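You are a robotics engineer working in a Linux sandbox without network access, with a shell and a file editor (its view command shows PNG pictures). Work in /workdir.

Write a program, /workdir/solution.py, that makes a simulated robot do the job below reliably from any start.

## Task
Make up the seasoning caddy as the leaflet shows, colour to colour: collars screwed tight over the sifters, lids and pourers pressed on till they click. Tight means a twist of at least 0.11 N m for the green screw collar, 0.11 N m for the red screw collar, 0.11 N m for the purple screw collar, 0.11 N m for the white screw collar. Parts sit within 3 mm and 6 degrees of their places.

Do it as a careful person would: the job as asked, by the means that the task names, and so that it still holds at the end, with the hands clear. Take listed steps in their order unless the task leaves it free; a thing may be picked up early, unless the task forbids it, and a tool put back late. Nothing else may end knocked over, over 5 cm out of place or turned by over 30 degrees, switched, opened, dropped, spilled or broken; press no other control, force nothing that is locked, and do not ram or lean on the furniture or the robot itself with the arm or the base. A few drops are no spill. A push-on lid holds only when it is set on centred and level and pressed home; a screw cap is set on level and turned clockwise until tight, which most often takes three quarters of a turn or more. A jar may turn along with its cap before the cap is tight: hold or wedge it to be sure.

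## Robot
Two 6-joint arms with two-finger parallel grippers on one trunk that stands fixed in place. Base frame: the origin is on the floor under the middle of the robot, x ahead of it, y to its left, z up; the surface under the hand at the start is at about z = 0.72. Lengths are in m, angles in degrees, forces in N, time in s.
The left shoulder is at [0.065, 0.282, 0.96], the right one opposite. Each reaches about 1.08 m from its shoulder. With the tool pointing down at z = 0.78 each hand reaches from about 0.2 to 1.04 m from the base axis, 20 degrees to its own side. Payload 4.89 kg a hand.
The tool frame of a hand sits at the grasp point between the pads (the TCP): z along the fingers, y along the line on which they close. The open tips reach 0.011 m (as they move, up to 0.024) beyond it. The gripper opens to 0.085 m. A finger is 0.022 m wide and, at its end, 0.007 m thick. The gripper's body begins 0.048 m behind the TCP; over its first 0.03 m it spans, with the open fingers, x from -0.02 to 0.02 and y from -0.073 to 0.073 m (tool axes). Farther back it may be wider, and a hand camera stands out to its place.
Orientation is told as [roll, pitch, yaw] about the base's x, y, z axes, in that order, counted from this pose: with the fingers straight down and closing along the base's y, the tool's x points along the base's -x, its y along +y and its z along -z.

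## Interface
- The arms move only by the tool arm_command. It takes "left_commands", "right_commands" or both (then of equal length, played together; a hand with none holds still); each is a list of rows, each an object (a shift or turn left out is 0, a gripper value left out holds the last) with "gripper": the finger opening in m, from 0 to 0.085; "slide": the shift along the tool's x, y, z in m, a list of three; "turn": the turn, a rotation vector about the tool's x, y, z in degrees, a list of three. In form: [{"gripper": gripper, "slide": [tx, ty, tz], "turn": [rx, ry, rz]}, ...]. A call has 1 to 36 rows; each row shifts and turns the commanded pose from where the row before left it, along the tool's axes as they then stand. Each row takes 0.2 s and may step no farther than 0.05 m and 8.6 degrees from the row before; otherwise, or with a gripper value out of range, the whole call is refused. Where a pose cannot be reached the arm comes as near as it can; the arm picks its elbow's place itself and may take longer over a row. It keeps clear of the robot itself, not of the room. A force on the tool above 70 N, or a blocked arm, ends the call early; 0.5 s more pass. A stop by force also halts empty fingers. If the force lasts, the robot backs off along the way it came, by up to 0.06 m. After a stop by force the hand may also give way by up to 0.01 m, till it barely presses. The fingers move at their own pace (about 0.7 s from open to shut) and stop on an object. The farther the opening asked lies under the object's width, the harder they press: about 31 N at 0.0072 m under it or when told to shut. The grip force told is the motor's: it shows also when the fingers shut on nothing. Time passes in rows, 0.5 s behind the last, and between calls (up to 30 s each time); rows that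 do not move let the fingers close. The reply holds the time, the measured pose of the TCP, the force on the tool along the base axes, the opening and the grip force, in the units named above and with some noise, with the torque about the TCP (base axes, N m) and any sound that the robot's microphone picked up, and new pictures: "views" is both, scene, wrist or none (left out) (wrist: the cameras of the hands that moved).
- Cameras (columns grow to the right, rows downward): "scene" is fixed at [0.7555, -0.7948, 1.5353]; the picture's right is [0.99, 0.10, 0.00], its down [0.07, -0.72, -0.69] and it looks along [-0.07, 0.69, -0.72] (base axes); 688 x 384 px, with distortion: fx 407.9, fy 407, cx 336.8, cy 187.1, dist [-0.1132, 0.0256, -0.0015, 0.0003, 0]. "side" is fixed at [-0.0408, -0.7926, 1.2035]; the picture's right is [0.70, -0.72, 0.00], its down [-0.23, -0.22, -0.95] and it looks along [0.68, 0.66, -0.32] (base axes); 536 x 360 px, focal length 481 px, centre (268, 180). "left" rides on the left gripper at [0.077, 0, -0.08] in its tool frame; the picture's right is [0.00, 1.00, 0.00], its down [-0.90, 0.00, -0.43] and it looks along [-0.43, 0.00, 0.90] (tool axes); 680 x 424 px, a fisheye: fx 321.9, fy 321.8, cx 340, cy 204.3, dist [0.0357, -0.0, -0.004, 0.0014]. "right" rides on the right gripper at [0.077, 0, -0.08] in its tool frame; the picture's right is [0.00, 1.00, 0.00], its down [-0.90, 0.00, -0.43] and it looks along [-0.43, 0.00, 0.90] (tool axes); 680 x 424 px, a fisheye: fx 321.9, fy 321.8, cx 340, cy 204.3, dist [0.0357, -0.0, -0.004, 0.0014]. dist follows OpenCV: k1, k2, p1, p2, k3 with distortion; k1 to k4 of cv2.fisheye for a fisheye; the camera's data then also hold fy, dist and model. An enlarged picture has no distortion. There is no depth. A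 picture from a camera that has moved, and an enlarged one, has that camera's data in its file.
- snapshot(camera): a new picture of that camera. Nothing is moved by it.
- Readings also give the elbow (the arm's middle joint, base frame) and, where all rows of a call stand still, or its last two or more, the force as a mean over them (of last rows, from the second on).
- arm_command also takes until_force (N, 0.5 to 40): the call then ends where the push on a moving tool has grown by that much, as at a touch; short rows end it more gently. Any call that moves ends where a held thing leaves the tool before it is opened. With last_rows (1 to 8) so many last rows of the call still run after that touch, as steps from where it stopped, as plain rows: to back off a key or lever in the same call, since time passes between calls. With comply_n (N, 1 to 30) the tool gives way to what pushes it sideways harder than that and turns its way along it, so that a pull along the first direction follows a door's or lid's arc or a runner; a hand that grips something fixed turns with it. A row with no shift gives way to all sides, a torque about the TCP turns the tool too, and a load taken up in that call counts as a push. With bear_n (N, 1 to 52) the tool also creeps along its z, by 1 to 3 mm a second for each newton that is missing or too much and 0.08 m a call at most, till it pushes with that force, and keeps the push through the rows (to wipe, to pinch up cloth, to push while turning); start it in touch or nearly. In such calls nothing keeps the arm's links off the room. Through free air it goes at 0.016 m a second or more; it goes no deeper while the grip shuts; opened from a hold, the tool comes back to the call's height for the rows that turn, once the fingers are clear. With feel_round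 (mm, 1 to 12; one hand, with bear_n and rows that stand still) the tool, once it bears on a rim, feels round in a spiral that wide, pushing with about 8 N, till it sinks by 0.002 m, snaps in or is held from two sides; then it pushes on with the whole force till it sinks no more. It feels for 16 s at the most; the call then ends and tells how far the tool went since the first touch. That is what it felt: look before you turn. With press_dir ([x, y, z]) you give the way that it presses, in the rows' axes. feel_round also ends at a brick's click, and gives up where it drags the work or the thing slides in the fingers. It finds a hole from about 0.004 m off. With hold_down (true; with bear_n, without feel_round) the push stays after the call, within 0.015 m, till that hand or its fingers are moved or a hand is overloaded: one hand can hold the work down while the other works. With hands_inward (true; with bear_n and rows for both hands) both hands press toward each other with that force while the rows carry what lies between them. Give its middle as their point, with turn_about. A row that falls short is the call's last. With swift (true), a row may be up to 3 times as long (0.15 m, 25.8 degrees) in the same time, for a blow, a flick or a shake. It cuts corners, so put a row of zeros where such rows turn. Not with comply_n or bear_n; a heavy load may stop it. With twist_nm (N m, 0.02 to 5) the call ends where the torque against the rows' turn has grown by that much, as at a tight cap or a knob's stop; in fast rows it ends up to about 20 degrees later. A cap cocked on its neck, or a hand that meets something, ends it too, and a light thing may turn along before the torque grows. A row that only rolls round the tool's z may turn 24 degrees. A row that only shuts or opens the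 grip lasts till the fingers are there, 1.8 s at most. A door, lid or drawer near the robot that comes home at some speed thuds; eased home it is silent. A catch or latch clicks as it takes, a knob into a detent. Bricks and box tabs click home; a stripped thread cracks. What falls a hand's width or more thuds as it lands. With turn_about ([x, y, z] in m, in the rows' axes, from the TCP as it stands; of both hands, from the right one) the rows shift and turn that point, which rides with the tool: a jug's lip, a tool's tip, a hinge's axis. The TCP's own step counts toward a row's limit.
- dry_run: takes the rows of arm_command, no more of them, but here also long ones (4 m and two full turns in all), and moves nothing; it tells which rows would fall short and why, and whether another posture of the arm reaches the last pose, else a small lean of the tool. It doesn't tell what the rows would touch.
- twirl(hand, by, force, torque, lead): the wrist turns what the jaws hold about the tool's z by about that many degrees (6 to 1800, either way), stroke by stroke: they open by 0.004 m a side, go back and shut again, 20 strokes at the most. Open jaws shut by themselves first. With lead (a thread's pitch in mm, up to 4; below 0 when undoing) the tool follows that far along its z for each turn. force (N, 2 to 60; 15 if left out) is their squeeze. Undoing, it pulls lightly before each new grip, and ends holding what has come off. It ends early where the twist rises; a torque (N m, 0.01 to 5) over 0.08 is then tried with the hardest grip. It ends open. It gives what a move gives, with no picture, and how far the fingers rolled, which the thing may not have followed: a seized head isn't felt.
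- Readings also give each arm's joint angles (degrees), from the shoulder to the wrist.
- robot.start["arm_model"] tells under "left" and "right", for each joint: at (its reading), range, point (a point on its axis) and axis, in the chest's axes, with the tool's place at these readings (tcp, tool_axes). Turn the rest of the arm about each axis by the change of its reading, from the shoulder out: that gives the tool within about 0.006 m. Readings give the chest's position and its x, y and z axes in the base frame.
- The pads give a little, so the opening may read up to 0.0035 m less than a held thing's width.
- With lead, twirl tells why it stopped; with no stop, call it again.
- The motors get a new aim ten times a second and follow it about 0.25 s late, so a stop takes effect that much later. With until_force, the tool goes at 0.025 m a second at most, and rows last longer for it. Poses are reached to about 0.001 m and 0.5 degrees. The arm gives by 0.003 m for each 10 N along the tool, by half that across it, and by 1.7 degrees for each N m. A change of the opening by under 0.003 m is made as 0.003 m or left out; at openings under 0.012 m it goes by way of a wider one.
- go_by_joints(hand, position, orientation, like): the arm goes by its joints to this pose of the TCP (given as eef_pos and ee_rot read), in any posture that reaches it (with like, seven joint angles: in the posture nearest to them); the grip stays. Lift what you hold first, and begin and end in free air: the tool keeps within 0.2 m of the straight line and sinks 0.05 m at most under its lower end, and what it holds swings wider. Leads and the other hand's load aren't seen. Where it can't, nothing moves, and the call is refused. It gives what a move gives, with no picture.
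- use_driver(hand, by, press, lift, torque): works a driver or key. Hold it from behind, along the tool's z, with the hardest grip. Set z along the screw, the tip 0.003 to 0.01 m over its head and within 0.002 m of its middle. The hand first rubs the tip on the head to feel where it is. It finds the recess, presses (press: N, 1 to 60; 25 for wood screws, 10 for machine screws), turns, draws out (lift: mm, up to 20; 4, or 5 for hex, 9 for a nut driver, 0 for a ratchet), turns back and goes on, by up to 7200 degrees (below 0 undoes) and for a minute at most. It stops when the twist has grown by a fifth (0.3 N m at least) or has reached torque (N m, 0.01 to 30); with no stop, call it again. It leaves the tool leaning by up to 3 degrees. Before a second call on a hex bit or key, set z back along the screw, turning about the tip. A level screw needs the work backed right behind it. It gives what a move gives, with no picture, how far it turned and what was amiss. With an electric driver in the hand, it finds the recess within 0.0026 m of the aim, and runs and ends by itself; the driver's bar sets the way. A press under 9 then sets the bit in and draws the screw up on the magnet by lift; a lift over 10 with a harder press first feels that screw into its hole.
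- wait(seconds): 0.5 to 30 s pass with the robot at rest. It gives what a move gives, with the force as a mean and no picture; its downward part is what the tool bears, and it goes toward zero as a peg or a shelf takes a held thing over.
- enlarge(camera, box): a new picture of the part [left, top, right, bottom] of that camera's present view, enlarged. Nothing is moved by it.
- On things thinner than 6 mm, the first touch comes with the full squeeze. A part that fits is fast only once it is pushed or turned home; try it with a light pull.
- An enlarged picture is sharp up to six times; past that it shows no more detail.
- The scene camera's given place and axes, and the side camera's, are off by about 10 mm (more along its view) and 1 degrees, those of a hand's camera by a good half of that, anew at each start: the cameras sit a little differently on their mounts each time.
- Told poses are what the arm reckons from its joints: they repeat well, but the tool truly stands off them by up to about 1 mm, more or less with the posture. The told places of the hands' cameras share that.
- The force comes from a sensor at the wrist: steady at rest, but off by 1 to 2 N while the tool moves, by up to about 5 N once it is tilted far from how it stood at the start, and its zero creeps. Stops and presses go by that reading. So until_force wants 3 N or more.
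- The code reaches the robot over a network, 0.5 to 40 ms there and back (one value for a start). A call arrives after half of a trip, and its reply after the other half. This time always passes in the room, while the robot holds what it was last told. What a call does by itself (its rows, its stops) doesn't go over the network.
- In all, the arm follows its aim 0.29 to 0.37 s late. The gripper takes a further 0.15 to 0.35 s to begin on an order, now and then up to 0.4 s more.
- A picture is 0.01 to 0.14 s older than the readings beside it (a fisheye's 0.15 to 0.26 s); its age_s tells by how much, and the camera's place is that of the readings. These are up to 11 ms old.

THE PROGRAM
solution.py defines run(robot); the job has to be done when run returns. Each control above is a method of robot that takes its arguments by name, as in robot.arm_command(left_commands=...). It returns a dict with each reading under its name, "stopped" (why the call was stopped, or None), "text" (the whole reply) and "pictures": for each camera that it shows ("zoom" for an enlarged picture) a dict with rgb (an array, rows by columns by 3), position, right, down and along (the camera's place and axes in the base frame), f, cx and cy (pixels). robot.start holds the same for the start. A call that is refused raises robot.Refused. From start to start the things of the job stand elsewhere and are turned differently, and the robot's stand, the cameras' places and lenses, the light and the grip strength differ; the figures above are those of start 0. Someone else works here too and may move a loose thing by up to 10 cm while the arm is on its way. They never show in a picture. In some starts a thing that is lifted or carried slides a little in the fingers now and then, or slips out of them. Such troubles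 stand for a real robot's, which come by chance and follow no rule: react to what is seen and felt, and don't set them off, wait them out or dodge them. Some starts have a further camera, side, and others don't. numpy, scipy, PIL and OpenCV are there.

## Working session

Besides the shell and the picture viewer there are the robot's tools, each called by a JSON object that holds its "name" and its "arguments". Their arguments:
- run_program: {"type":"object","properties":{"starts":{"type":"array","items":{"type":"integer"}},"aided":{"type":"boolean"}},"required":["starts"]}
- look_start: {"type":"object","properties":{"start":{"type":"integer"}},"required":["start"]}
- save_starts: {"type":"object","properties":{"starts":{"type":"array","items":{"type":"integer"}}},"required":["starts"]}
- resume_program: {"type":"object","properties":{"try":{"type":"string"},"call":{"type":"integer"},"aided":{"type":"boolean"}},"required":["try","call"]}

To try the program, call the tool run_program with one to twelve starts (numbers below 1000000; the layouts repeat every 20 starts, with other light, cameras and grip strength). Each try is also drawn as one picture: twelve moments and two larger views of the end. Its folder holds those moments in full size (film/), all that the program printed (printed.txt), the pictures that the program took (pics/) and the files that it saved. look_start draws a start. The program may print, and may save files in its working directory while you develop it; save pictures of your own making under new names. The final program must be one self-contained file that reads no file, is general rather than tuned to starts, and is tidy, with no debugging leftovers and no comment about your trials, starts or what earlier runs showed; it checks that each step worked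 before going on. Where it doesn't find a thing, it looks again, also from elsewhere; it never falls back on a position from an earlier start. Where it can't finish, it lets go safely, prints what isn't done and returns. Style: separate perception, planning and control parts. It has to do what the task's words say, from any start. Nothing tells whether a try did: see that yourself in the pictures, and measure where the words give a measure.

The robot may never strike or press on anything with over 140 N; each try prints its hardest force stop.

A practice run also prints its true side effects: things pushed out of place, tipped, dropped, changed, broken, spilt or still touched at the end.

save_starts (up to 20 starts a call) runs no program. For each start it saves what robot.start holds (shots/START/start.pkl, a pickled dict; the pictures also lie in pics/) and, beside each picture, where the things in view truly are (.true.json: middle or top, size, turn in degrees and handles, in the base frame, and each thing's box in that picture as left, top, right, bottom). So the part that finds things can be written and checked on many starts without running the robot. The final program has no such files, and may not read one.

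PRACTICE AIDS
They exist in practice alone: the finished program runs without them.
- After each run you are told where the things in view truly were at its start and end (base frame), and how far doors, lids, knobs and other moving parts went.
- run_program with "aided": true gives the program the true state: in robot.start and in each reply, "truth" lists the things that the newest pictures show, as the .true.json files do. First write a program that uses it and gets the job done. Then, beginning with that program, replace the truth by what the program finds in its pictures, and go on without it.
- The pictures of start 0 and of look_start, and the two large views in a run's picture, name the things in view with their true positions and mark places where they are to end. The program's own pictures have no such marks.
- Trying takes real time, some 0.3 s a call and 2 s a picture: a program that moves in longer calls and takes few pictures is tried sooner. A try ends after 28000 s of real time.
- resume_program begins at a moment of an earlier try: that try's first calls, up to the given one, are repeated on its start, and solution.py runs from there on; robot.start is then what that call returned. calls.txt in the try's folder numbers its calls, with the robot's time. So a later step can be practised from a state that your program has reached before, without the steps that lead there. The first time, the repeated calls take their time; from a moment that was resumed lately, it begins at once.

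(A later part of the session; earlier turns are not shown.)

```bash
cd /workdir; cat src/00_head.py src/10_things.py src/20_views.py src/30_caddy.py
```

```text
"""Makes up the seasoning caddy in the leaflet's order.

Jars go into their pockets, then come sifters, screw collars and lids, then the cruets and their pourers.
The file has five parts: what the things look like, perception, planning, control, and the job itself.
Lengths are in metres and angles in radians unless a name or a robot call says otherwise.
"""
import copy
import itertools
import re
from dataclasses import dataclass, field

import cv2
import numpy as np
from scipy.optimize import least_squares
from scipy.spatial.transform import Rotation

# ======================================================================================================================
# The things
# ======================================================================================================================

TABLE = 0.72
UP = np.array([0.0, 0.0, 1.0])
WORK_AREA = (0.18, -0.70, 1.02, 0.42)  # least x, least y, greatest x, greatest y

CADDY_HALF = (0.131, 0.089)
CADDY_HEIGHT = 0.038
POCKET_PITCH = (0.082, 0.041)
POCKET_HALF = 0.0253
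POCKET_FLOOR = 0.010
TAG_ROW = 0.0785
TAG_HALF = (0.028, 0.007)
POCKETS = {"purple": (-1, 1), "brown": (0, 1), "white": (1, 1), "green": (-1, -1), "yellow": (0, -1), "red": (1, -1)}

LEAFLET_HALF_WIDTH = 0.21
LEAFLET_HEIGHT = 0.27
LEAFLET_LEAN = np.radians(30)
LEAFLET_DEPTH = 0.19  # from its lower edge to the wall that it stands against

SHAKER_COLOURS = ("white", "purple", "red", "green")
CRUET_COLOURS = ("brown", "yellow")
PAINT = {"white": (225, 225, 222), "purple": (105, 58, 150), "red": (200, 48, 42), "green": (60, 130, 54),
         "yellow": (226, 192, 45), "brown": (135, 84, 50), "oak": (180, 125, 75), "grey": (130, 130, 130)}

THREAD_PITCH = 0.003
THREAD_TRAVEL = 0.006  # from where a collar first rests on its jar to where it is tight
STEPS = ("jar", "sifter", "collar", "lid", "cruet", "pourer")
BASE_OF = {"sifter": "jar", "collar": "sifter", "lid": "collar", "pourer": "cruet"}
SEAT_HEIGHTS = {"sifter": 0.078, "collar": -0.002, "lid": 0.016, "pourer": 0.112}  # of its foot over its base's foot


@dataclass(frozen=True)
class Shape:
    """A kind of part as it stands upright, measured from the middle of its foot.

    A contour is (square or not, height, half width, where it shows). SIDE edges show on the side toward the camera;
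    so do TOP and FOOT edges, and all round from above or from below; UPPER and UNDER ones only from above or from
    below; an OUTLINE only against the background. The hull is made of rings given by the first three of these.
    """
    height: float
    radius: float
    contours: tuple
    hull: tuple
    band: tuple  # the heights between which its side is most plainly seen; on a bottle, those of the label
    colours: tuple
    attitudes: tuple  # in which it can rest on the table; the first is how it is laid out

    @property
    def square(self):
        return self.hull[0][0]


SIDE, TOP, FOOT, UPPER, UNDER, OUTLINE = range(6)
UPRIGHT, LYING, OVERTURNED = range(3)
POURER_CAP = 0.0204
SIFTER_PLUG = 0.0148
GLASS_CORNER = 0.0075
FILL_HALF = 0.0217
FILL_FOOT = (True, 0.004, FILL_HALF, FOOT)  # shows plainly only while a bottle lies on its side
SHAPES = {
    "jar": Shape(0.086, 0.024,
                 ((False, 0.086, 0.0159, TOP), (False, 0.086, 0.0189, TOP), (True, 0.0618, FILL_HALF, TOP),
                  (True, 0.0561, 0.024, SIDE), (True, 0.034, 0.024, SIDE), (True, 0.0015, 0.024, FOOT)),
                 ((True, 0, 0.024), (True, 0.033, 0.024), (True, 0.066, 0.024), (False, 0.086, 0.0195)),
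                 (0.034, 0.0561), SHAKER_COLOURS, (UPRIGHT, LYING)),
    "cruet": Shape(0.126, 0.024,
                   ((False, 0.126, 0.0075, TOP), (False, 0.1254, 0.0102, TOP), (False, 0.1118, 0.0135, TOP),
                    (True, 0.0795, FILL_HALF, TOP), (True, 0.0596, 0.024, SIDE), (True, 0.0375, 0.024, SIDE),
                    (True, 0.0012, 0.024, FOOT)),
                   ((True, 0, 0.024), (True, 0.045, 0.024), (True, 0.089, 0.024), (False, 0.126, 0.011)),
                   (0.0375, 0.0596), CRUET_COLOURS, (UPRIGHT, LYING)),
    "sifter": Shape(0.011, 0.019,
                    ((False, 0.0105, 0.01865, TOP), (False, 0.008, 0.01865, UNDER), (False, 0.0, 0.0138, UNDER)),
                    ((False, 0, SIFTER_PLUG), (False, 0.008, 0.0194), (False, 0.011, 0.0194)),
                    (0.008, 0.011), ("grey",), (UPRIGHT, OVERTURNED)),
    "collar": Shape(0.022, 0.0235,
                    ((False, 0.022, 0.0145, UPPER), (False, 0.022, 0.01735, UPPER), (False, 0.0159, 0.02295, TOP),
                     (False, 0.0, 0.0232, FOOT), (False, 0.0, 0.0205, UNDER)),
                    ((False, 0, 0.024), (False, 0.016, 0.024), (False, 0.022, 0.0185)),
                    (0, 0.016), SHAKER_COLOURS, (UPRIGHT, LYING, OVERTURNED)),
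    "lid": Shape(0.011, 0.0215,
                 ((False, 0.0109, 0.02055, TOP), (False, 0.0, 0.0216, FOOT), (False, 0.0, 0.0193, UNDER)),
                 ((False, 0, 0.022), (False, 0.011, 0.022)),
                 (0, 0.011), SHAKER_COLOURS, (UPRIGHT, LYING, OVERTURNED)),
    "pourer": Shape(0.0485, 0.014,
                    ((False, 0.0485, 0.0015, TOP), (False, 0.0485, 0.0024, OUTLINE), (False, POURER_CAP, 0.006, FOOT),
                     (False, POURER_CAP, 0.012, UPPER), (False, 0.0177, 0.0141, OUTLINE), (False, 0.0002, 0.0141, FOOT),
                     (False, 0.0012, 0.0105, UNDER)),
                    ((False, 0, 0.0145), (False, POURER_CAP, 0.0145), (False, 0.0485, 0.003)),
                    (0, POURER_CAP), CRUET_COLOURS, (LYING, UPRIGHT)),
}
PAINTED_RINGS = {  # (height, radius) of circles on which a part shows its colour: upright, and overturned
    "sifter": (((0.011, 0.0155), (0.011, 0.0165)), ((0, 0.005), (0, 0.01))),
    "collar": (((0.022, 0.016), (0.016, 0.021)), ((0, 0.022),)),
    "lid": (((0.011, 0.004), (0.011, 0.0115), (0.011, 0.017)), ((0, 0.02), (0.008, 0.004))),
}


def unit(v):
    return v / np.linalg.norm(v, axis=-1, keepdims=True)


def turn(axis, angle):
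    """The rotation matrix about an axis, given by its letter or as a unit vector."""
    axis = np.eye(3)["xyz".index(axis)] if isinstance(axis, str) else axis
    return Rotation.from_rotvec(axis * angle).as_matrix()


def level_gap(a, b):
    """The distance between two points as seen from above."""
    return np.hypot(a[0] - b[0], a[1] - b[1])


def wrap(angle, period=2 * np.pi):
    return (angle + period / 2) % period - period / 2


@dataclass
class Pose:
    p: np.ndarray
    R: np.ndarray = field(default_factory=lambda: np.eye(3))

    @staticmethod
    def flat(x, y, z=TABLE, yaw=0.0):
        return Pose(np.array([x, y, z], float), turn("z", yaw))

    @property
    def yaw(self):
        return np.arctan2(-self.R[0, 1], self.R[1, 1])

    def __matmul__(self, other):
        return Pose(self.p + self.R @ other.p, self.R @ other.R)

    def inverse(self):
        return Pose(-self.R.T @ self.p, self.R.T)

    def to_world(self, points):
        return np.asarray(points) @ self.R.T + self.p

    def to_local(self, points):
        return (np.asarray(points) - self.p) @ self.R

    def shifted(self, shift):
        return Pose(self.p + shift, self.R)

    def nudged(self, step):
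        """Shifted by step[:3] and turned by step[3:], both along its own axes."""
        return self @ Pose(np.asarray(step[:3], float), Rotation.from_rotvec(step[3:6]).as_matrix())


@dataclass(eq=False)
class Thing:
    kind: str
    colour: str
    pose: Pose
    score: float = 0.0

    @property
    def shape(self):
        return SHAPES[self.kind]

    @property
    def attitude(self):
        return round(np.arccos(np.clip(self.pose.R[2, 2], -1, 1)) / (np.pi / 2))

    @property
    def heading(self):
        """The way in which the top of a lying part points."""
        return np.arctan2(self.pose.R[1, 2], self.pose.R[0, 2])

    @property
    def length(self):
        """From its foot to its top, not counting a spout."""
        return POURER_CAP if self.kind == "pourer" else self.shape.height

    @property
    def middle(self):
        return self.pose.to_world(UP * self.length / 2)

    def outline(self):
        """Points all round the part, in rings from its foot to its top."""
        angles = np.radians(np.arange(22.5 / 2, 360, 22.5))
        circle = np.stack([np.cos(angles), np.sin(angles), 0 * angles], 1)
        marks = (-1, -0.5, 0, 0.5, 1)
        square = np.array([(x, y, 0) for x in marks for y in marks if 1 in (abs(x), abs(y))])
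        return self.pose.to_world(np.concatenate([(square if is_square else circle) * half + UP * height
                                                  for is_square, height, half in self.shape.hull]))

    def at(self, pose):
        return Thing(self.kind, self.colour, pose, self.score)

    def turned_round(self):
        """This part with its band in the same place and its top toward the other side."""
        return self.at(self.pose @ Pose(UP * sum(self.shape.band), turn("x", np.pi)))

    def resting(self, spot, R):
        """This part as it would rest on the table with its middle over the spot, turned to R."""
        turned = self.at(Pose(np.zeros(3), R))
        reach = (self.length / 2, self.shape.radius, self.length / 2)[turned.attitude]
        return self.at(Pose(np.append(spot, TABLE + reach) - turned.middle, R))

    def settled(self):
        """The rotation nearest to its own in which the part can rest."""
        axis = self.pose.R[:, 2]
        level = (UP, turn("z", self.heading)[:, 0], -UP)[self.attitude]
        return Rotation.from_quat([*np.cross(axis, level), 1 + axis @ level]).as_matrix() @ self.pose.R

    def __str__(self):
        return self.kind if self.kind == "sifter" else f"{self.colour} {self.kind}"


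def on_table(kind, attitude, spot, yaw, score):
    """A part of no colour as yet, resting with its middle over the spot."""
    R = turn("z", yaw) @ turn("y", attitude * np.pi / 2)
    return Thing(kind, "", Pose(np.zeros(3), R), score).resting(spot, R)


def pocket_pose(caddy, colour):
    column, row = POCKETS[colour]
    return caddy @ Pose(np.array([column * POCKET_PITCH[0], row * POCKET_PITCH[1], POCKET_FLOOR]))


CAMERA_IN_TOOL = Pose(np.array([0.077, 0.0, -0.08]), turn("y", np.radians(-25.5)) @ turn("z", np.pi / 2))
PALM = np.array([(-0.02, -0.04, -0.06), (0.02, 0.04, -0.048)])


def hand_boxes(opening):
    """The hand as boxes (low corner, high corner) in the tool frame; the first four are the fingers."""
    half = opening / 2
    tip = fingertip(opening)
    right = [((-0.011, half, tip - 0.032), (0.011, half + 0.009, tip)),
             ((-0.014, half - 0.004, tip - 0.052), (0.014, half + 0.024, tip - 0.032)),
             ((-0.020, 0.0, -0.095), (0.020, max(half + 0.032, 0.066), tip - 0.048))]
    boxes = []
    for low, high in right:
        boxes += [(low, high), ((low[0], -high[1], low[2]), (high[0], -low[1], high[2]))]
    boxes += [((-0.056, -0.040, -0.21), (0.040, 0.040, -0.075)), ((0.040, -0.016, -0.125), (0.102, 0.016, -0.075))]
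    return np.array(boxes)


def fingertip(opening):
    """How far the fingertips reach beyond the TCP: their linkage carries them forward as they close."""
    return np.sqrt(0.0575 ** 2 - (opening / 2 - 0.0057) ** 2) - 0.033


# ======================================================================================================================
# Perception: pictures and edge fitting
# ======================================================================================================================

class View:
    """An enlarged picture of a hand's camera, with the camera's pose and a mask of what the fingers hide."""

    def __init__(self, picture, hand, tool, opening):
        self.hand, self.tool, self.opening = hand, tool, opening
        self.rgb = picture["rgb"]
        self.focus, self.centre = picture["f"], np.array([picture["cx"], picture["cy"]])
        self.camera = self.told = tool @ CAMERA_IN_TOOL
        self.smooth = cv2.GaussianBlur(self.rgb.astype(np.float32), (0, 0), 1.2)
        self.clear = self.finger_mask(0.010)

    def mounted(self, error):
        """This view with its camera moved on its mount by a shift and a turn along the tool's axes."""
        view = copy.copy(self)
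        R = self.tool.R
        view.camera = Pose(self.told.p + R @ error[:3], Rotation.from_rotvec(R @ error[3:]).as_matrix() @ self.told.R)
        return view

    def calibrated(self, error):
        view = self.mounted(error)
        view.clear = view.finger_mask(0.0008)
        return view

    def finger_mask(self, margin):
        mask = np.ones(self.rgb.shape[:2], np.uint8)
        for low, high in [*hand_boxes(self.opening)[:4], PALM]:
            self.blank(mask, self.tool.to_world(list(itertools.product(*zip(low - margin, high + margin)))))
        mask[:3] = mask[-3:] = mask[:, :3] = mask[:, -3:] = 0
        return mask

    def blank(self, mask, points):
        cv2.fillConvexPoly(mask, cv2.convexHull(self.project(points).clip(-2e4, 2e4).astype(np.int32)), 0)

    def without(self, things):
        """This view with whatever these things hide masked out."""
        view = copy.copy(self)
        view.clear = self.clear.copy()
        for thing in things:
            self.blank(view.clear, thing.outline())
        return view

    def project(self, points):
        local = self.camera.to_local(points)
        return self.focus * local[..., :2] / np.maximum(local[..., 2:], 1e-3) + self.centre

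    def rays(self, pixels):
        slope = (np.asarray(pixels) - self.centre) / self.focus
        return unit(np.concatenate([slope, np.ones_like(slope[..., :1])], -1) @ self.camera.R.T)

    def colours(self, pixels):
        return cv2.remap(self.smooth, pixels.astype(np.float32), None, cv2.INTER_LINEAR, None, cv2.BORDER_REPLICATE)

    def sees(self, pixels):
        return cv2.remap(self.clear, pixels.astype(np.float32), None, cv2.INTER_NEAREST) > 0

    def pixels_per_metre(self, point):
        return self.focus / self.camera.to_local(point)[2]


@dataclass
class Edges:
    """Points on the edges of a model, their directions, and how much each one counts."""
    points: np.ndarray
    tangents: np.ndarray
    weights: np.ndarray

    @staticmethod
    def joined(parts):
        return Edges(*(np.concatenate([getattr(part, name) for part in parts])
                       for name in ("points", "tangents", "weights")))

    def placed(self, pose):
        return Edges(pose.to_world(self.points), self.tangents @ pose.R.T, self.weights)


def line_edges(start, end, count):
    start, end = np.asarray(start, float), np.asarray(end, float)
    return Edges(np.linspace(start, end, count), np.tile(unit(end - start), (count, 1)), np.ones(count))


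def rectangle_edges(middle, half_x, half_y, corner, count):
    sides = []
    for sign in (-1, 1):
        sides.append(line_edges((corner - half_x, sign * half_y, 0), (half_x - corner, sign * half_y, 0), count))
        sides.append(line_edges((sign * half_x, corner - half_y, 0), (sign * half_x, half_y - corner, 0), count))
< truncated lines 354-361 >
... * angles], 1)
    return Edges(outward * half + UP * height, np.cross(UP, outward), np.ones(len(angles)))


def flank_edges(eye, low, high, low_radius, high_radius):
    """The two outlines of a cone about the z axis, as seen from the eye."""
    lines = []
    for sign in (-1, 1):
        spread = np.arccos(min(1.0, low_radius / np.hypot(eye[0], eye[1])))
        angle = np.arctan2(eye[1], eye[0]) + sign * spread
        outward = np.array([np.cos(angle), np.sin(angle), 0])
        lines.append(line_edges(outward * low_radius + UP * low, outward * high_radius + UP * high, 14))
    return Edges.joined(lines)


def square_flanks(eye, low, high, half):
    """The left and right outlines of a square prism with rounded corners, as seen from the eye."""
    inset = half - GLASS_CORNER
    lines = []
    for corner in itertools.product((-inset, inset), (-inset, inset), (0,)):
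        both = flank_edges(eye - corner, low, high, GLASS_CORNER, GLASS_CORNER).placed(Pose(np.array(corner)))
        lines += [(both.points[0], both.points[13]), (both.points[14], both.points[27])]
    bearings = [wrap(np.arctan2(*(foot - eye)[1::-1]) - np.arctan2(-eye[1], -eye[0])) for foot, _ in lines]
    return Edges.joined([line_edges(*lines[pick(bearings)], 14) for pick in (np.argmin, np.argmax)])


def showing(where, facing, from_above):
    """Which points of a contour show, by how squarely the part's side faces the camera there."""
    if where == OUTLINE:
        return (facing < -0.08) & (facing > -0.7) if from_above else facing > 0.08
    all_round = where in ((TOP, UPPER) if from_above else (FOOT, UNDER))
    return all_round | ((facing > 0.08) & (where in (SIDE, TOP, FOOT)))


def spout_flanks(eye):
    """The outlines of a pourer's spout, as far as its cap does not hide them."""
    edges = flank_edges(eye, 0.032, 0.047, 0.0038, 0.0025)
    if eye[2] < POURER_CAP:
        crossing = eye + (edges.points - eye) * (POURER_CAP - eye[2]) / (edges.points[:, 2:] - eye[2])
        edges.weights *= np.hypot(*crossing[:, :2].T) > SHAPES["pourer"].radius
    return edges


def part_edges(kind, pose, view, above=-1.0):
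    """The edges of a part that a view can show; contours lower than `above` are taken as hidden."""
    shape, eye = SHAPES[kind], pose.to_local(view.camera.p)
    lying = abs(pose.R[2, 2]) < 0.5
    parts = []
    for square, height, half, where in shape.contours + (FILL_FOOT,) * int(shape.square and lying):
        if height < above:
            continue
        edges = contour_edges(square, height, half)
        outward = np.cross(edges.tangents, UP)
        outward *= np.sign((outward * edges.points).sum(1))[:, None]
        edges.weights = 1.0 * showing(where, (unit(eye - edges.points) * outward).sum(1), eye[2] > height)
        if half < 0.007:
            edges.weights *= np.sqrt(half / 0.014) * (eye[2] > 0.06) * (half * view.pixels_per_metre(pose.p) > 5)
        parts.append(edges)
    if shape.square and above < shape.band[0]:
        flanks = [square_flanks(eye, shape.band[0] + 0.001, shape.band[1] - 0.001, shape.radius + 0.0002)]
        if lying:
            flanks.append(square_flanks(eye, 0.008, shape.band[0] - 0.004, FILL_HALF))
        parts.append(Edges.joined(flanks))
        parts[-1].weights *= np.hypot(*eye[:2]) > 0.05
    if kind == "pourer":
        parts += [flank_edges(eye, 0.002, 0.016, 0.0141, 0.0141), spout_flanks(eye)]
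    return Edges.joined(parts).placed(pose)


def caddy_edges():
    tags = [rectangle_edges((column * POCKET_PITCH[0], row * TAG_ROW, CADDY_HEIGHT + 0.0004), *TAG_HALF, 0.002, 9)
            for column, row in POCKETS.values()]
    return Edges.joined(tags + [rectangle_edges(UP * CADDY_HEIGHT, *CADDY_HALF, 0.004, 24)])


def nearest_edges(view, edges, reach):
    """Searches across each projected model edge. Returns the picture's edge points, their normals and weights."""
    pixels = view.project(edges.points)
    along = unit(view.project(edges.points + 1e-4 * edges.tangents) - pixels + 1e-9)
    across = along[:, ::-1] * (1, -1)
    offsets = np.arange(-round(reach) - 2, round(reach) + 3.0)
    line = pixels[:, None] + offsets[:, None] * across[:, None]
    profile = sum(view.colours(line + step * along[:, None]) for step in (-2.5, 0, 2.5)) / 3
    slope = np.linalg.norm(profile[:, 2:] - profile[:, :-2], axis=2)
    before, here, after, offsets = slope[:, :-2], slope[:, 1:-1], slope[:, 2:], offsets[2:-2]
    peaks = here * (here >= before) * (here >= after)
    best = np.argmax(np.sqrt(peaks) * np.exp(-(offsets / reach) ** 2), axis=1)
    a, b, c, peak = (values[np.arange(len(best)), best] for values in (before, here, after, peaks))
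    shift = offsets[best] + np.clip(0.5 * (a - c) / np.minimum(a - 2 * b + c, -1e-6), -0.5, 0.5)
    found = pixels + shift[:, None] * across
    counts = edges.weights * (view.sees(pixels[None]) & view.sees(found[None]))[0]
    return found, across, counts * peak ** 2 / (peak ** 2 + 16), counts


def align(scene, spreads, reaches):
    """Finds the parameters, near zero by their spreads, at which the model's edges lie on the pictures' edges.

    scene(parameters) gives pairs of a view and the edges in it. The reaches, in metres, narrow the search step by
    step. Also returns the share of the model's visible edges that the pictures bear out.
    """
    spreads = np.asarray(spreads, float)
    free = np.flatnonzero(spreads)
    x = np.zeros(len(spreads))
    for reach in reaches:
        pairs = scene(x)
        scales = [view.pixels_per_metre(edges.points.mean(0)) for view, edges in pairs]
        spans = [float(np.clip(reach * scale, 2, 60)) for scale in scales]
        found, across, weights, counts = map(np.concatenate, zip(*(
            nearest_edges(view, edges, span) for (view, edges), span in zip(pairs, spans))))
        spans = np.repeat(spans, [len(edges.points) for _, edges in pairs])

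        def gaps(parameters):
            pixels = np.concatenate([view.project(edges.points) for view, edges in scene(parameters)])
            return ((pixels - found) * across).sum(1) / (0.3 * spans)

        gap = gaps(x)
        slopes = np.stack([(gaps(x + 0.01 * step) - gap) / 0.01 for step in np.diag(spreads)[free]], 1)
        step = np.zeros(len(free))
        for _ in range(6):
            trust = weights / (1 + (gap + slopes @ step) ** 2)
            step = -np.linalg.solve(slopes.T @ (trust[:, None] * slopes) + np.eye(len(free)),
                                    slopes.T @ (trust * gap) + x[free] / spreads[free])
        x[free] += step * spreads[free]
    borne_out = weights * (abs(gap + slopes @ step) < 1.5)
    return x, borne_out.sum() / max(counts.sum(), 30)


def best_alignment(scene, spreads, reaches, starts):
    """Like align, but where the fit is not good it begins again from these other parameters and keeps the best."""
    best = align(scene, spreads, reaches)
    for start in starts:
        if best[1] > 0.8:
            break
        x, quality = align(lambda x: scene(start + x), spreads, reaches)
        if quality > best[1] + 0.04:
            best = (start + x, quality)
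    return best


def ring_of_starts(distance):
    return [distance * turn("z", angle)[:, 0] for angle in np.radians(np.arange(0, 360, 45))]


# ======================================================================================================================
# Perception: the table as seen from above
# ======================================================================================================================

class Plan:
    """A grid over a part of the table on which pictures are laid out; columns run along x and rows along y."""

    def __init__(self, area, step):
        self.origin, self.step = np.array(area[:2], float), step
        xs, ys = (np.arange(area[i], area[i + 2], step, dtype=np.float32) for i in (0, 1))
        self.x, self.y = np.meshgrid(xs, ys)

    def layers(self, views, height):
        """For each view: the window of the grid that it covers, its picture at this height, and where that holds."""
        for view in views:
            side = len(view.rgb)
            rays = view.rays(np.array([[0, 0], [side, 0], [0, side], [side, side]]))
            drop = view.camera.p[2] - TABLE - height
            corners = view.camera.p[:2] + rays[:, :2] * (drop / np.maximum(-rays[:, 2:], 0.2))
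            low = np.maximum((corners.min(0) - self.origin) / self.step, 0).astype(int)
            high = np.minimum((corners.max(0) - self.origin) / self.step, self.x.shape[::-1]).astype(int)
            if (high - low).min() < 8:
                continue
            window = np.s_[low[1]:high[1], low[0]:high[0]]
            x, y = self.x[window], self.y[window]
            pixels = view.project(np.dstack([x, y, np.full_like(x, TABLE + height)]))
            steep = np.hypot(x - view.camera.p[0], y - view.camera.p[1]) < 1.15 * drop
            yield window, view.colours(pixels), view.sees(pixels) & steep

    def mean(self, views, height, measure):
        """The mean over the views of measure(picture), and the number of views behind each cell."""
        total, count = None, np.zeros(self.x.shape, np.float32)
        for window, picture, valid in self.layers(views, height):
            values = measure(picture)
            if total is None:
                total = np.zeros(self.x.shape + values.shape[2:], np.float32)
            total[window] += values * valid[..., None]
            count[window] += valid
        return total / np.maximum(count, 1)[..., None], count

    def place(self, row, column):
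        return float(self.x[row, column]), float(self.y[row, column])


def around(point, reach):
    return point[0] - reach, point[1] - reach, point[0] + reach, point[1] + reach


def tint(rgb):
    """Redness, yellowness and lightness on a log scale, so that the first two hardly change with the light."""
    red, green, blue = np.moveaxis(np.log(np.asarray(rgb, np.float32) + 12), -1, 0)
    return np.stack([red - green, (red + green) / 2 - blue, (red + green + blue) / 3], -1)


def table_tint(view):
    """The tint of the greyest half of a picture, which carries the camera's colour cast."""
    tints = tint(view.smooth[::8, ::8]).reshape(-1, 3)
    chroma = np.hypot(tints[:, 0], tints[:, 1])
    return np.median(tints[chroma <= np.median(chroma)], axis=0)


def caddy_template(yaw, step):
    """The caddy's tints from above with a rim of table round it, and the mask of that patch."""
    grid = np.arange(-round(0.17 / step), round(0.17 / step) + 1) * step
    x, y, _ = np.moveaxis(np.dstack([*np.meshgrid(grid, grid), np.zeros((len(grid),) * 2)]) @ turn("z", yaw), -1, 0)
    picture = np.full(x.shape + (3,), PAINT["grey"], np.float32)
    picture[(abs(x) < CADDY_HALF[0]) & (abs(y) < CADDY_HALF[1])] = PAINT["oak"]
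    for colour, (column, row) in POCKETS.items():
        aside = abs(x - column * POCKET_PITCH[0])
        picture[(aside < POCKET_HALF) & (abs(y - row * POCKET_PITCH[1]) < POCKET_HALF)] = 0.5 * np.array(PAINT[colour])
        picture[(aside < TAG_HALF[0]) & (abs(y - row * TAG_ROW) < TAG_HALF[1])] = PAINT[colour]
    mask = (abs(x) < CADDY_HALF[0] + 0.012) & (abs(y) < CADDY_HALF[1] + 0.012)
    tints = tint(picture)
    tints = (tints - tints[mask].mean(0)) * mask[..., None] * (1, 1, 0.5)
    return (tints / np.linalg.norm(tints)).astype(np.float32), mask.astype(np.float32)


def match_caddy(views, area, yaws, step):
    """The caddy's rough pose by its colours, and the correlation of the match."""
    plan = Plan(area, step)
    tints, count = plan.mean(views, CADDY_HEIGHT, tint)
    tints = (tints - np.median(tints[count > 0], axis=0)) * (count > 0)[..., None] * np.float32((1, 1, 0.5))
    best = (-1.0, None)
    for yaw in yaws:
        template, mask = caddy_template(yaw, step)
        product = sum(cv2.filter2D(tints[..., c], -1, template[..., c], borderType=0) for c in range(3))
        sums = cv2.filter2D(tints, -1, mask, borderType=0)
        power = cv2.filter2D((tints ** 2).sum(2), -1, mask, borderType=0) - (sums ** 2).sum(2) / mask.sum()
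        score = product / np.sqrt(np.maximum(power, 0.02 * mask.sum()))
        cell = np.unravel_index(score.argmax(), score.shape)
        if score[cell] > best[0]:
            best = (float(score[cell]), Pose.flat(*plan.place(*cell), yaw=yaw))
    return best[1], best[0]


def search_caddy(views):
    rough, _ = match_caddy(views, WORK_AREA, np.radians(np.arange(0, 360, 6)), 0.004)
    return match_caddy(views, around(rough.p, 0.19), rough.yaw + np.radians(np.arange(-5, 6)), 0.002)


def fit_caddy(views, guess):
    """The caddy's exact pose from the edges of its top and its name tags."""
    edges = caddy_edges()
    step, quality = align(lambda x: [(view, edges.placed(guess.nudged(x))) for view in views],
                          (0.005, 0.005, 0, 0, 0, 0.03), (0.004, 0.003, 0.002, 0.001, 0.001))
    return guess.nudged(step), quality


MOUNT_SPREADS = np.array([0.02, 0.02, 0, 0, 0, 0.05, 0.008, 0.008, 0.008, 0.012, 0.012, 0.012])


def mounted_scene(views, caddy, x):
    """The caddy's edges, nudged by x[:6], in views whose camera is moved on its mount by x[6:]."""
    placed = caddy_edges().placed(caddy.nudged(x[:6]))
    return [(view.mounted(x[6:]), placed) for view in views]


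def caddy_in_picture(view, caddy):
    """The caddy's edges, placed so that they fit one view however its camera may be off."""
    rough, _ = match_caddy([view], around(caddy.p, 0.19), caddy.yaw + np.radians(np.arange(-4, 5)), 0.002)
    toward_eye = rough.R.T @ unit(view.camera.p - rough.p)
    starts = [np.append(0.008 * steps * toward_eye, np.zeros(3)) for steps in (1, -1, 2, -2, 3, -3)]
    edges = caddy_edges()
    x, _ = best_alignment(lambda x: [(view, edges.placed(rough.nudged(x)))], (0.005, 0.005, 0.008, 0.01, 0.01, 0.02),
                          (0.004, 0.003, 0.003, 0.002, 0.002, 0.001, 0.001), starts)
    return edges.placed(rough.nudged(x))


def rough_mount(views, caddy):
    """Roughly how a hand's camera sits on its mount, and the caddy's pose, from views that each show all of it."""
    seen = [view.project(caddy_in_picture(view, caddy).points[::16]) for view in views]

    def misfit(scaled):
        pairs = mounted_scene(views, caddy, scaled * MOUNT_SPREADS)
        gaps = [view.project(placed.points[::16]) - pixels for (view, placed), pixels in zip(pairs, seen)]
        return np.concatenate([np.ravel(gaps) / 2, scaled])

    x = least_squares(misfit, np.zeros(len(MOUNT_SPREADS)), loss="soft_l1").x * MOUNT_SPREADS
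    return x[6:], caddy.nudged(x[:6])


def exact_mount(views, error, caddy):
    """Refines a mount's error and the caddy's pose by the caddy's edges. Also returns the quality of the fit."""
    start = np.concatenate([np.zeros(6), error])
    x, quality = align(lambda x: mounted_scene(views, caddy, start + x), MOUNT_SPREADS, (0.003, 0.002, 0.0015, 0.0015))
    return error + x[6:], caddy.nudged(x[:6]), quality
```

```bash
cd /workdir; cat src/40_detect.py
```

```text
# ======================================================================================================================
# Perception: finding the parts
# ======================================================================================================================

AS_LAID_OUT = [(kind, SHAPES[kind].attitudes[0]) for kind in STEPS]


def after_a_fall(fallen):
    """The kinds and attitudes to look for where a part of this kind may have fallen; one bottle can fell another."""
    return AS_LAID_OUT + [(kind, attitude) for kind, shape in SHAPES.items() for attitude in shape.attitudes[1:]
                          if kind == fallen or (shape.square and SHAPES[fallen].square)]


def edge_field(picture):
    """Sharp edges as (cos, sin) of twice their normal's angle and a strength, all between -1 and 1."""
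    logs = np.log(picture + 20)
    along_x, along_y = (cv2.Sobel(logs, -1, *order, scale=1 / 8) for order in ((1, 0), (0, 1)))
    xx, yy, xy = ((a * b) @ np.ones(3, np.float32) for a, b in ((along_x,) * 2, (along_y,) * 2, (along_x, along_y)))
    power = xx + yy
    floor = 0.0012 + 0.7 * cv2.GaussianBlur(power, (0, 0), 3)
    return np.dstack([xx - yy, 2 * xy, power]) / (power + floor)[..., None]


def outline_match(edge_map, edges, step):
    """How well the edges, taken as flat, lie on the edge field when they are put at each cell."""
    size = int(np.abs(edges.points[:, :2]).max() / step) + 3
    angles = 2 * np.arctan2(edges.tangents[:, 0], -edges.tangents[:, 1])
    columns, rows = np.round(edges.points[:, :2] / step + size).astype(int).T
    score = 0
    for channel, values in enumerate((np.cos(angles), np.sin(angles))):
        kernel = np.zeros((2 * size + 1,) * 2, np.float32)
        np.add.at(kernel, (rows, columns), values / len(values))
        score = score + cv2.filter2D(edge_map[..., channel], -1, kernel, borderType=0)
    return score


def peaks(score, least, spacing):
    tops = (score >= least) & (score == cv2.dilate(score, np.ones((spacing, spacing))))
    return sorted(zip(*np.nonzero(tops)), key=lambda cell: -score[cell])


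def standing_outline(kind, attitude):
    """What shows all round an upright or overturned part from above: layers of (height, flat edges, weight, yaws)."""
    shape = SHAPES[kind]
    shown = (TOP, UPPER, OUTLINE) if attitude == UPRIGHT else (FOOT, UNDER)
    contours = [contour[:3] for contour in shape.contours if contour[3] in shown and contour[2] > 0.007]
    ring_weight = (0.4 if shape.square else 1) / sum(not square for square, _, _ in contours)
    return [(height if attitude == UPRIGHT else shape.height - height, contour_edges(square, 0, half),
             0.6 if square else ring_weight, np.radians(np.arange(0, 90 if square else 1, 6)))
            for square, height, half in contours]


def lying_outline(kind):
    """Such layers for a part on its side, round its middle and with its top toward x."""
    shape, yaws = SHAPES[kind], np.radians(np.arange(0, 360, 10))
    radius = shape.radius
    if kind == "pourer":
        cap = rectangle_edges((0, 0, 0), POURER_CAP / 2, radius, 0.002, 12)
        spout = [line_edges((0.017, side * 0.0042, 0), (0.037, side * 0.0025, 0), 10) for side in (-1, 1)]
        return [(radius, Edges.joined([cap, *spout]), 1, yaws)]
    ends = np.subtract(shape.band, shape.height / 2)
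    rims = [line_edges((x, -0.7 * radius, 0), (x, 0.7 * radius, 0), 20) for x in ends]
    flanks = [line_edges((ends[0], y, 0), (ends[1], y, 0), 10) for y in (-radius, radius)]
    heights = (2 * radius, 1.8 * radius) if shape.square else (1.85 * radius, radius)
    return [(heights[0], Edges.joined(rims), 0.6, yaws), (heights[1], Edges.joined(flanks), 0.4, yaws)]


def propose(views, area, sought):
    """Rough poses at which the outlines of the sought kinds and attitudes show at their heights."""
    plan = Plan(area, 0.001)
    fields, proposals = {}, []
    for kind, attitude in sought:
        layers = lying_outline(kind) if attitude == LYING else standing_outline(kind, attitude)
        scores = np.float32(0)
        for height, edges, weight, yaws in layers:
            if height not in fields:
                fields[height] = plan.mean(views, height, edge_field)[0]
            scores = scores + weight * np.stack([
                outline_match(fields[height], edges.placed(Pose.flat(0, 0, 0, yaw)), plan.step) for yaw in yaws])
        score, best_yaw = scores.max(0), max((layer[3] for layer in layers), key=len)[scores.argmax(0)]
        if kind == "pourer":
            yellowness = cv2.blur(plan.mean(views, SHAPES[kind].radius, tint)[0][..., 1], (13, 13))
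            score = score * (yellowness > np.median(yellowness) + 0.3)
        proposals += [on_table(kind, attitude, plan.place(*cell), best_yaw[cell], score[cell])
                      for cell in peaks(score, 0.17 if attitude == LYING else 0.2, 21)[:30]]
    two_way = [guess for guess in proposals if guess.attitude == LYING and guess.kind != "pourer"]
    return proposals + [guess.turned_round() for guess in two_way]


def best_views(views, point, count):
    """The views that show a point most nearly from above, with room round it."""
    ring = point + 0.025 * np.array([[0, 0, 0], [1, 0, 0], [-1, 0, 0], [0, 1, 0], [0, -1, 0]])
    seeing = [view for view in views if view.sees(view.project(ring)[None]).all()]
    return sorted(seeing, key=lambda view: np.linalg.norm(view.camera.p - point))[:count]


def fit_on_table(thing, views, reaches=(0.003, 0.002, 0.0015, 0.001), starts=()):
    """The thing slid and turned on its support until its edges fit the views, with the fit's quality as its score."""
    middle = thing.middle

    def pose(x):
        R = turn("z", x[2])
        return Pose(middle + (x[0], x[1], 0) + R @ (thing.pose.p - middle), R @ thing.pose.R)

    spreads = (0.005, 0.005, 0.1 * (thing.shape.square or thing.attitude == LYING))
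    x, quality = best_alignment(lambda x: [(view, part_edges(thing.kind, pose(x), view)) for view in views],
                                spreads, reaches, starts)
    return Thing(thing.kind, thing.colour, pose(x), quality)


def fit_seated(thing, view, above):
    """A seated part slid and turned until its edges, from this height on it upward, fit the view."""
    def pose(x):
        return thing.pose.nudged((x[0], x[1], 0, 0, 0, x[2]))

    spreads = (0.002, 0.002, 0.08 * (thing.shape.square and above < thing.shape.height / 2))
    x, quality = best_alignment(lambda x: [(view, part_edges(thing.kind, pose(x), view, above))], spreads,
                                (0.002, 0.0015, 0.001, 0.0007, 0.0005, 0.0005), ring_of_starts(0.0025))
    return Thing(thing.kind, thing.colour, pose(x), quality)


def paint_points(thing, view):
    """Points on a part, in the world, where the view shows its colour."""
    shape = thing.shape
    if not shape.square and thing.kind != "pourer" and thing.attitude != LYING:
        rings = PAINTED_RINGS[thing.kind][thing.attitude == OVERTURNED]
        return thing.pose.to_world(np.concatenate([contour_edges(False, *ring).points for ring in rings]))
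    heights = np.linspace(0.038, 0.051, 5) if shape.square else np.linspace(0.003, min(thing.length - 0.003, 0.014), 5)
    band = Edges.joined([contour_edges(shape.square, height, shape.radius) for height in heights])
    outward = np.cross(band.tangents, UP)
    outward *= np.sign((outward * band.points).sum(1))[:, None]
    facing = (unit(thing.pose.to_local(view.camera.p) - band.points) * outward).sum(1)
    return thing.pose.to_world(band.points[facing > 0.15])


def paint_of(thing, views):
    """A part's tint against the table's; None if the views do not show it."""
    samples = []
    for view in views:
        pixels = view.project(paint_points(thing, view))[None]
        if pixels.size and view.sees(pixels).sum() > 20:
            samples.append(tint(view.colours(pixels)[view.sees(pixels)]) - table_tint(view))
    return np.median(np.concatenate(samples), axis=0) if samples else None


def ring_tints(thing, view, radius):
    """The tints round a circle in the plane of whichever end of a part is up."""
    ring = contour_edges(False, thing.shape.height * (thing.attitude == UPRIGHT), radius)
    return tint(view.colours(view.project(thing.pose.to_world(ring.points))[None]))[0]


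def ring_step(thing, views, inner, outer):
    """How much the tint changes between two such circles, all the way round and not only where a shadow ends."""
    steps = np.concatenate([ring_tints(thing, view, outer) - ring_tints(thing, view, inner) for view in views])
    return np.linalg.norm(np.median(steps, axis=0))


def shows_sieve(thing, views):
    """Whether the lightness goes up and down twelve times round what would be a sifter's outer ring of holes."""
    waves = abs(np.fft.rfft([ring_tints(thing, view, 0.0115)[:, 2] for view in views])) / 28
    return (waves[:, 12] > 3 * (0.003 + np.sqrt((waves[:, [7, 8, 9, 15, 16, 17]] ** 2).mean(1)))).any()


def looks_hollow(thing, views):
    """Whether a lid shows a dark ring between its middle and its rim, as it does when it lies open end up."""
    return min(ring_step(thing, views, 0.011, 0.0165), ring_step(thing, views, 0.0165, 0.0197)) > 0.12


def filled_at_foot(thing, views):
    """Whether a lying bottle shows its contents, yellower or darker than empty glass, toward its supposed foot."""
    spots = thing.pose.to_world(np.outer((0.012, sum(thing.shape.band) - 0.012), UP)) + UP * 0.012
    foot, top = np.mean([tint(view.colours(view.project(spots)[None]))[0] for view in views], axis=0) @ (0, 1, -0.3)
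    return foot > top + 0.05


def stands_out(thing, paint, view):
    """Whether a small part's colour ends round it, as that of a piece of wood would not."""
    pixels = view.project(thing.middle + contour_edges(False, 0, thing.shape.radius + 0.012).points)
    gaps = (tint(view.colours(pixels[None]))[0] - table_tint(view) - paint)[:, :2]
    return np.mean(np.linalg.norm(gaps, axis=1) < 0.45 * np.hypot(*paint[:2])) < 0.15


def colour_name(paint, choices):
    """Which of the colours a tint is, or None."""
    chroma, hue = np.hypot(paint[0], paint[1]), np.arctan2(paint[1], paint[0])
    if "white" in choices and chroma < 0.17:
        return "white" if paint[2] > -0.1 else None
    gaps = {name: abs(wrap(hue - np.arctan2(*tint(PAINT[name])[1::-1]))) for name in choices if name != "white"}
    name = min(gaps, key=gaps.get)
    return name if chroma > 0.12 and gaps[name] < np.radians(28) else None


def has_its_marks(thing, paint, views):
    """Whether the views show what sets a part in this attitude apart from others of much the same outline."""
    chroma = np.hypot(*paint[:2])
    if thing.shape.square:
        return thing.attitude == UPRIGHT or (colour_name(paint, POCKETS) in thing.shape.colours
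                                             and filled_at_foot(thing, views))
    if thing.kind == "pourer":
        return chroma > 0.3 and any(stands_out(thing, paint, view) for view in views)
    if thing.attitude == LYING:
        return chroma > 0.3 or paint[2] > 0.15
    if (chroma < 0.17 and shows_sieve(thing, views)) != ((thing.kind, thing.attitude) == ("sifter", UPRIGHT)):
        return False
    if thing.kind == "sifter":
        return chroma < 0.17
    if thing.kind == "collar":
        return ring_step(thing, views, 0.004, 0.016 if thing.attitude == UPRIGHT else 0.022) > 0.25
    return looks_hollow(thing, views) == (thing.attitude == OVERTURNED)


def identify(thing, views):
    """Names the colour of a fitted part; None where the pictures do not show such a part after all."""
    paint = paint_of(thing, views)
    if paint is None or not has_its_marks(thing, paint, views):
        return None
    return "grey" if thing.kind == "sifter" else colour_name(paint, thing.shape.colours)


def least_fit(thing, view):
    """The quality of a fit from which on a close view bears a part out; undersides, flanks and glass show few edges."""
    if thing.pose.to_local(view.camera.p)[2] < 0:
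        return 0.28
    return 0.35 if thing.shape.square or thing.attitude != UPRIGHT else 0.45


def looks_like(thing, view):
    """Whether a close view, with the hand's shadow in it, leaves a part's colour and marks as they were seen before."""
    paint = paint_of(thing, [view])
    if paint is None:
        return True
    if (thing.kind, thing.attitude) == ("sifter", UPRIGHT):
        return shows_sieve(thing, [view])
    if (thing.kind, thing.attitude) == ("lid", UPRIGHT) and looks_hollow(thing, [view]):
        return False
    if thing.colour in ("white", "grey"):
        return np.hypot(*paint[:2]) < 0.25
    return colour_name(paint, [name for name in thing.shape.colours if name != "white"]) == thing.colour


def detect(views, area, sought, ruled_out):
    """The parts of the sought kinds and attitudes within the area, surest first. ruled_out(point) bars a place."""
    found = []
    for guess in sorted(propose(views, area, sought), key=lambda guess: -guess.score):
        seeing = best_views(views, guess.middle, 5)
        if not seeing or ruled_out(guess.middle):
            continue
        if any(other.score > guess.score + 0.85 and level_gap(guess.middle, other.middle) < 0.03 for other in found):
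            continue
        thing = fit_on_table(guess, seeing)
        if thing.score < 0.55 and identify(thing, seeing):
            thing = fit_on_table(guess, seeing, starts=ring_of_starts(0.004))
        thing.colour = identify(thing, seeing) if thing.score > 0.25 else None
        if thing.colour:
            quality = np.median([fit_on_table(thing, [view], (0.002, 0.0015, 0.001)).score for view in seeing[:3]])
            thing.score = guess.score + quality
            if quality > (0.32 if thing.shape.square and thing.attitude == LYING else 0.38) and thing.score > 0.68:
                found.append(thing)
    kept = []
    for thing in sorted(found, key=lambda thing: -thing.score):
        if all(level_gap(thing.middle, other.middle) > 0.9 * (thing.shape.radius + other.shape.radius)
               for other in kept):
            kept.append(thing)
    return kept


def leaflet_edges():
    half, top = LEAFLET_HALF_WIDTH, np.array([np.tan(LEAFLET_LEAN), 0, 1]) * LEAFLET_HEIGHT
    sides = [line_edges((0, side, 0) + 0.05 * top, (0, side, 0) + 0.5 * top, 20) for side in (-half, half)]
    return Edges.joined(sides + [line_edges((0, 0.01 - half, 0), (0, half - 0.01, 0), 40)])


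def find_leaflet(views, caddy):
    """The middle of the leaflet's lower edge, with x toward its back, and the quality of the fit.

    That edge shows as a long step up to white with print behind it, somewhere beyond the caddy.
    """
    def step_up(picture):
        light = np.pad(tint(picture)[..., 2:], ((0, 0), (3, 2), (0, 0)), mode="edge")
        return np.clip(light[:, 5:] - light[:, :-5], 0, 0.4)

    plan = Plan(WORK_AREA, 0.002)
    printed = cv2.blur(plan.mean(views, 0.03, edge_field)[0][..., 2], (25, 1))
    evidence = plan.mean(views, 0.004, step_up)[0][..., 0] * np.minimum(np.pad(printed, ((0, 0), (0, 22)))[:, 22:], 0.2)
    evidence *= plan.x > caddy.p[0] + CADDY_HALF[1]
    along = np.arange(-135, 136)
    yaws = np.radians(np.arange(-20, 20.1, 0.5))
    score, best_yaw = np.zeros_like(evidence), np.zeros_like(evidence)
    for yaw in yaws:
        kernel = np.zeros((len(along),) * 2, np.float32)
        rows, columns = (np.round(along * factor).astype(int) + 135 for factor in (np.cos(yaw), -np.sin(yaw)))
        kernel[rows, columns] = np.where(abs(along) * plan.step < LEAFLET_HALF_WIDTH, 1, -1)
        here = cv2.filter2D(evidence, -1, kernel, borderType=0)
        best_yaw[here > score] = yaw
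        score = np.maximum(score, here)
    fits = []
    for cell in peaks(score, 0.4 * score.max(), 21)[:4]:
        guess = Pose.flat(*plan.place(*cell), yaw=best_yaw[cell])
        near = sorted(views, key=lambda view: np.linalg.norm(view.camera.p - guess.p))[:8]
        x, quality = align(lambda x: [(view, leaflet_edges().placed(guess.nudged(x))) for view in near],
                           (0.005, 0.02, 0, 0, 0, 0.02), (0.02, 0.015, 0.01, 0.006, 0.004, 0.003))
        fits.append((guess.nudged(x), quality))
    return max(fits, key=lambda fit: fit[1])


def bare_table(views, area):
    """A plan of the area, and for each cell how far it is from anything that is not seen as smooth table."""
    plan = Plan(area, 0.002)
    edges, count = plan.mean(views, 0.005, edge_field)
    busy = (cv2.blur(edges[..., 2], (3, 3)) > 0.22) | (count == 0)
    busy[[0, -1]] = busy[:, [0, -1]] = True
    return plan, cv2.distanceTransform((~busy).astype(np.uint8), cv2.DIST_L2, 5) * plan.step


def fit_in_hand(thing, view):
    """How a held part sits in the tool frame, sought near how it sat before, and the quality of the fit.

    One picture tells little about depth and tilt, so these are left as they were unless it shows a clear change.
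    """
    grip = thing.pose
    pivot = Pose(grip.to_world(UP * np.clip(grip.to_local(np.zeros(3))[2], 0, thing.shape.height)))
    about_pivot = pivot.inverse() @ grip
    free = np.array([0.003, 0.001, 0.003, 0.01, 0.05, 0.01 * (thing.shape.square or abs(grip.R[2, 2]) < 0.9)])

    def held(x):
        return pivot.nudged(x) @ about_pivot

    def scene(x):
        return [(view, part_edges(thing.kind, view.tool @ held(x), view))]

    reaches = (0.002, 0.0015, 0.001, 0.0007, 0.0005)
    steady = align(scene, free * (1, 1, 0, 0, 0, 1), reaches)
    slides = itertools.product((0, -0.003, 0.003), (0, 0.003, 0.007, -0.003), (0, -0.15, 0.15))
    starts = [np.array([along, 0, down, 0, tilt, 0]) for along, down, tilt in slides] if steady[1] < 0.7 else []
    best = best_alignment(scene, free, reaches, starts)
    slight = abs(best[0][2]) < 0.0012 and abs(best[0][4]) < np.radians(2.5)
    x, quality = steady if steady[1] > best[1] - (0.1 if slight else 0.0) else best
    return held(x), quality
```

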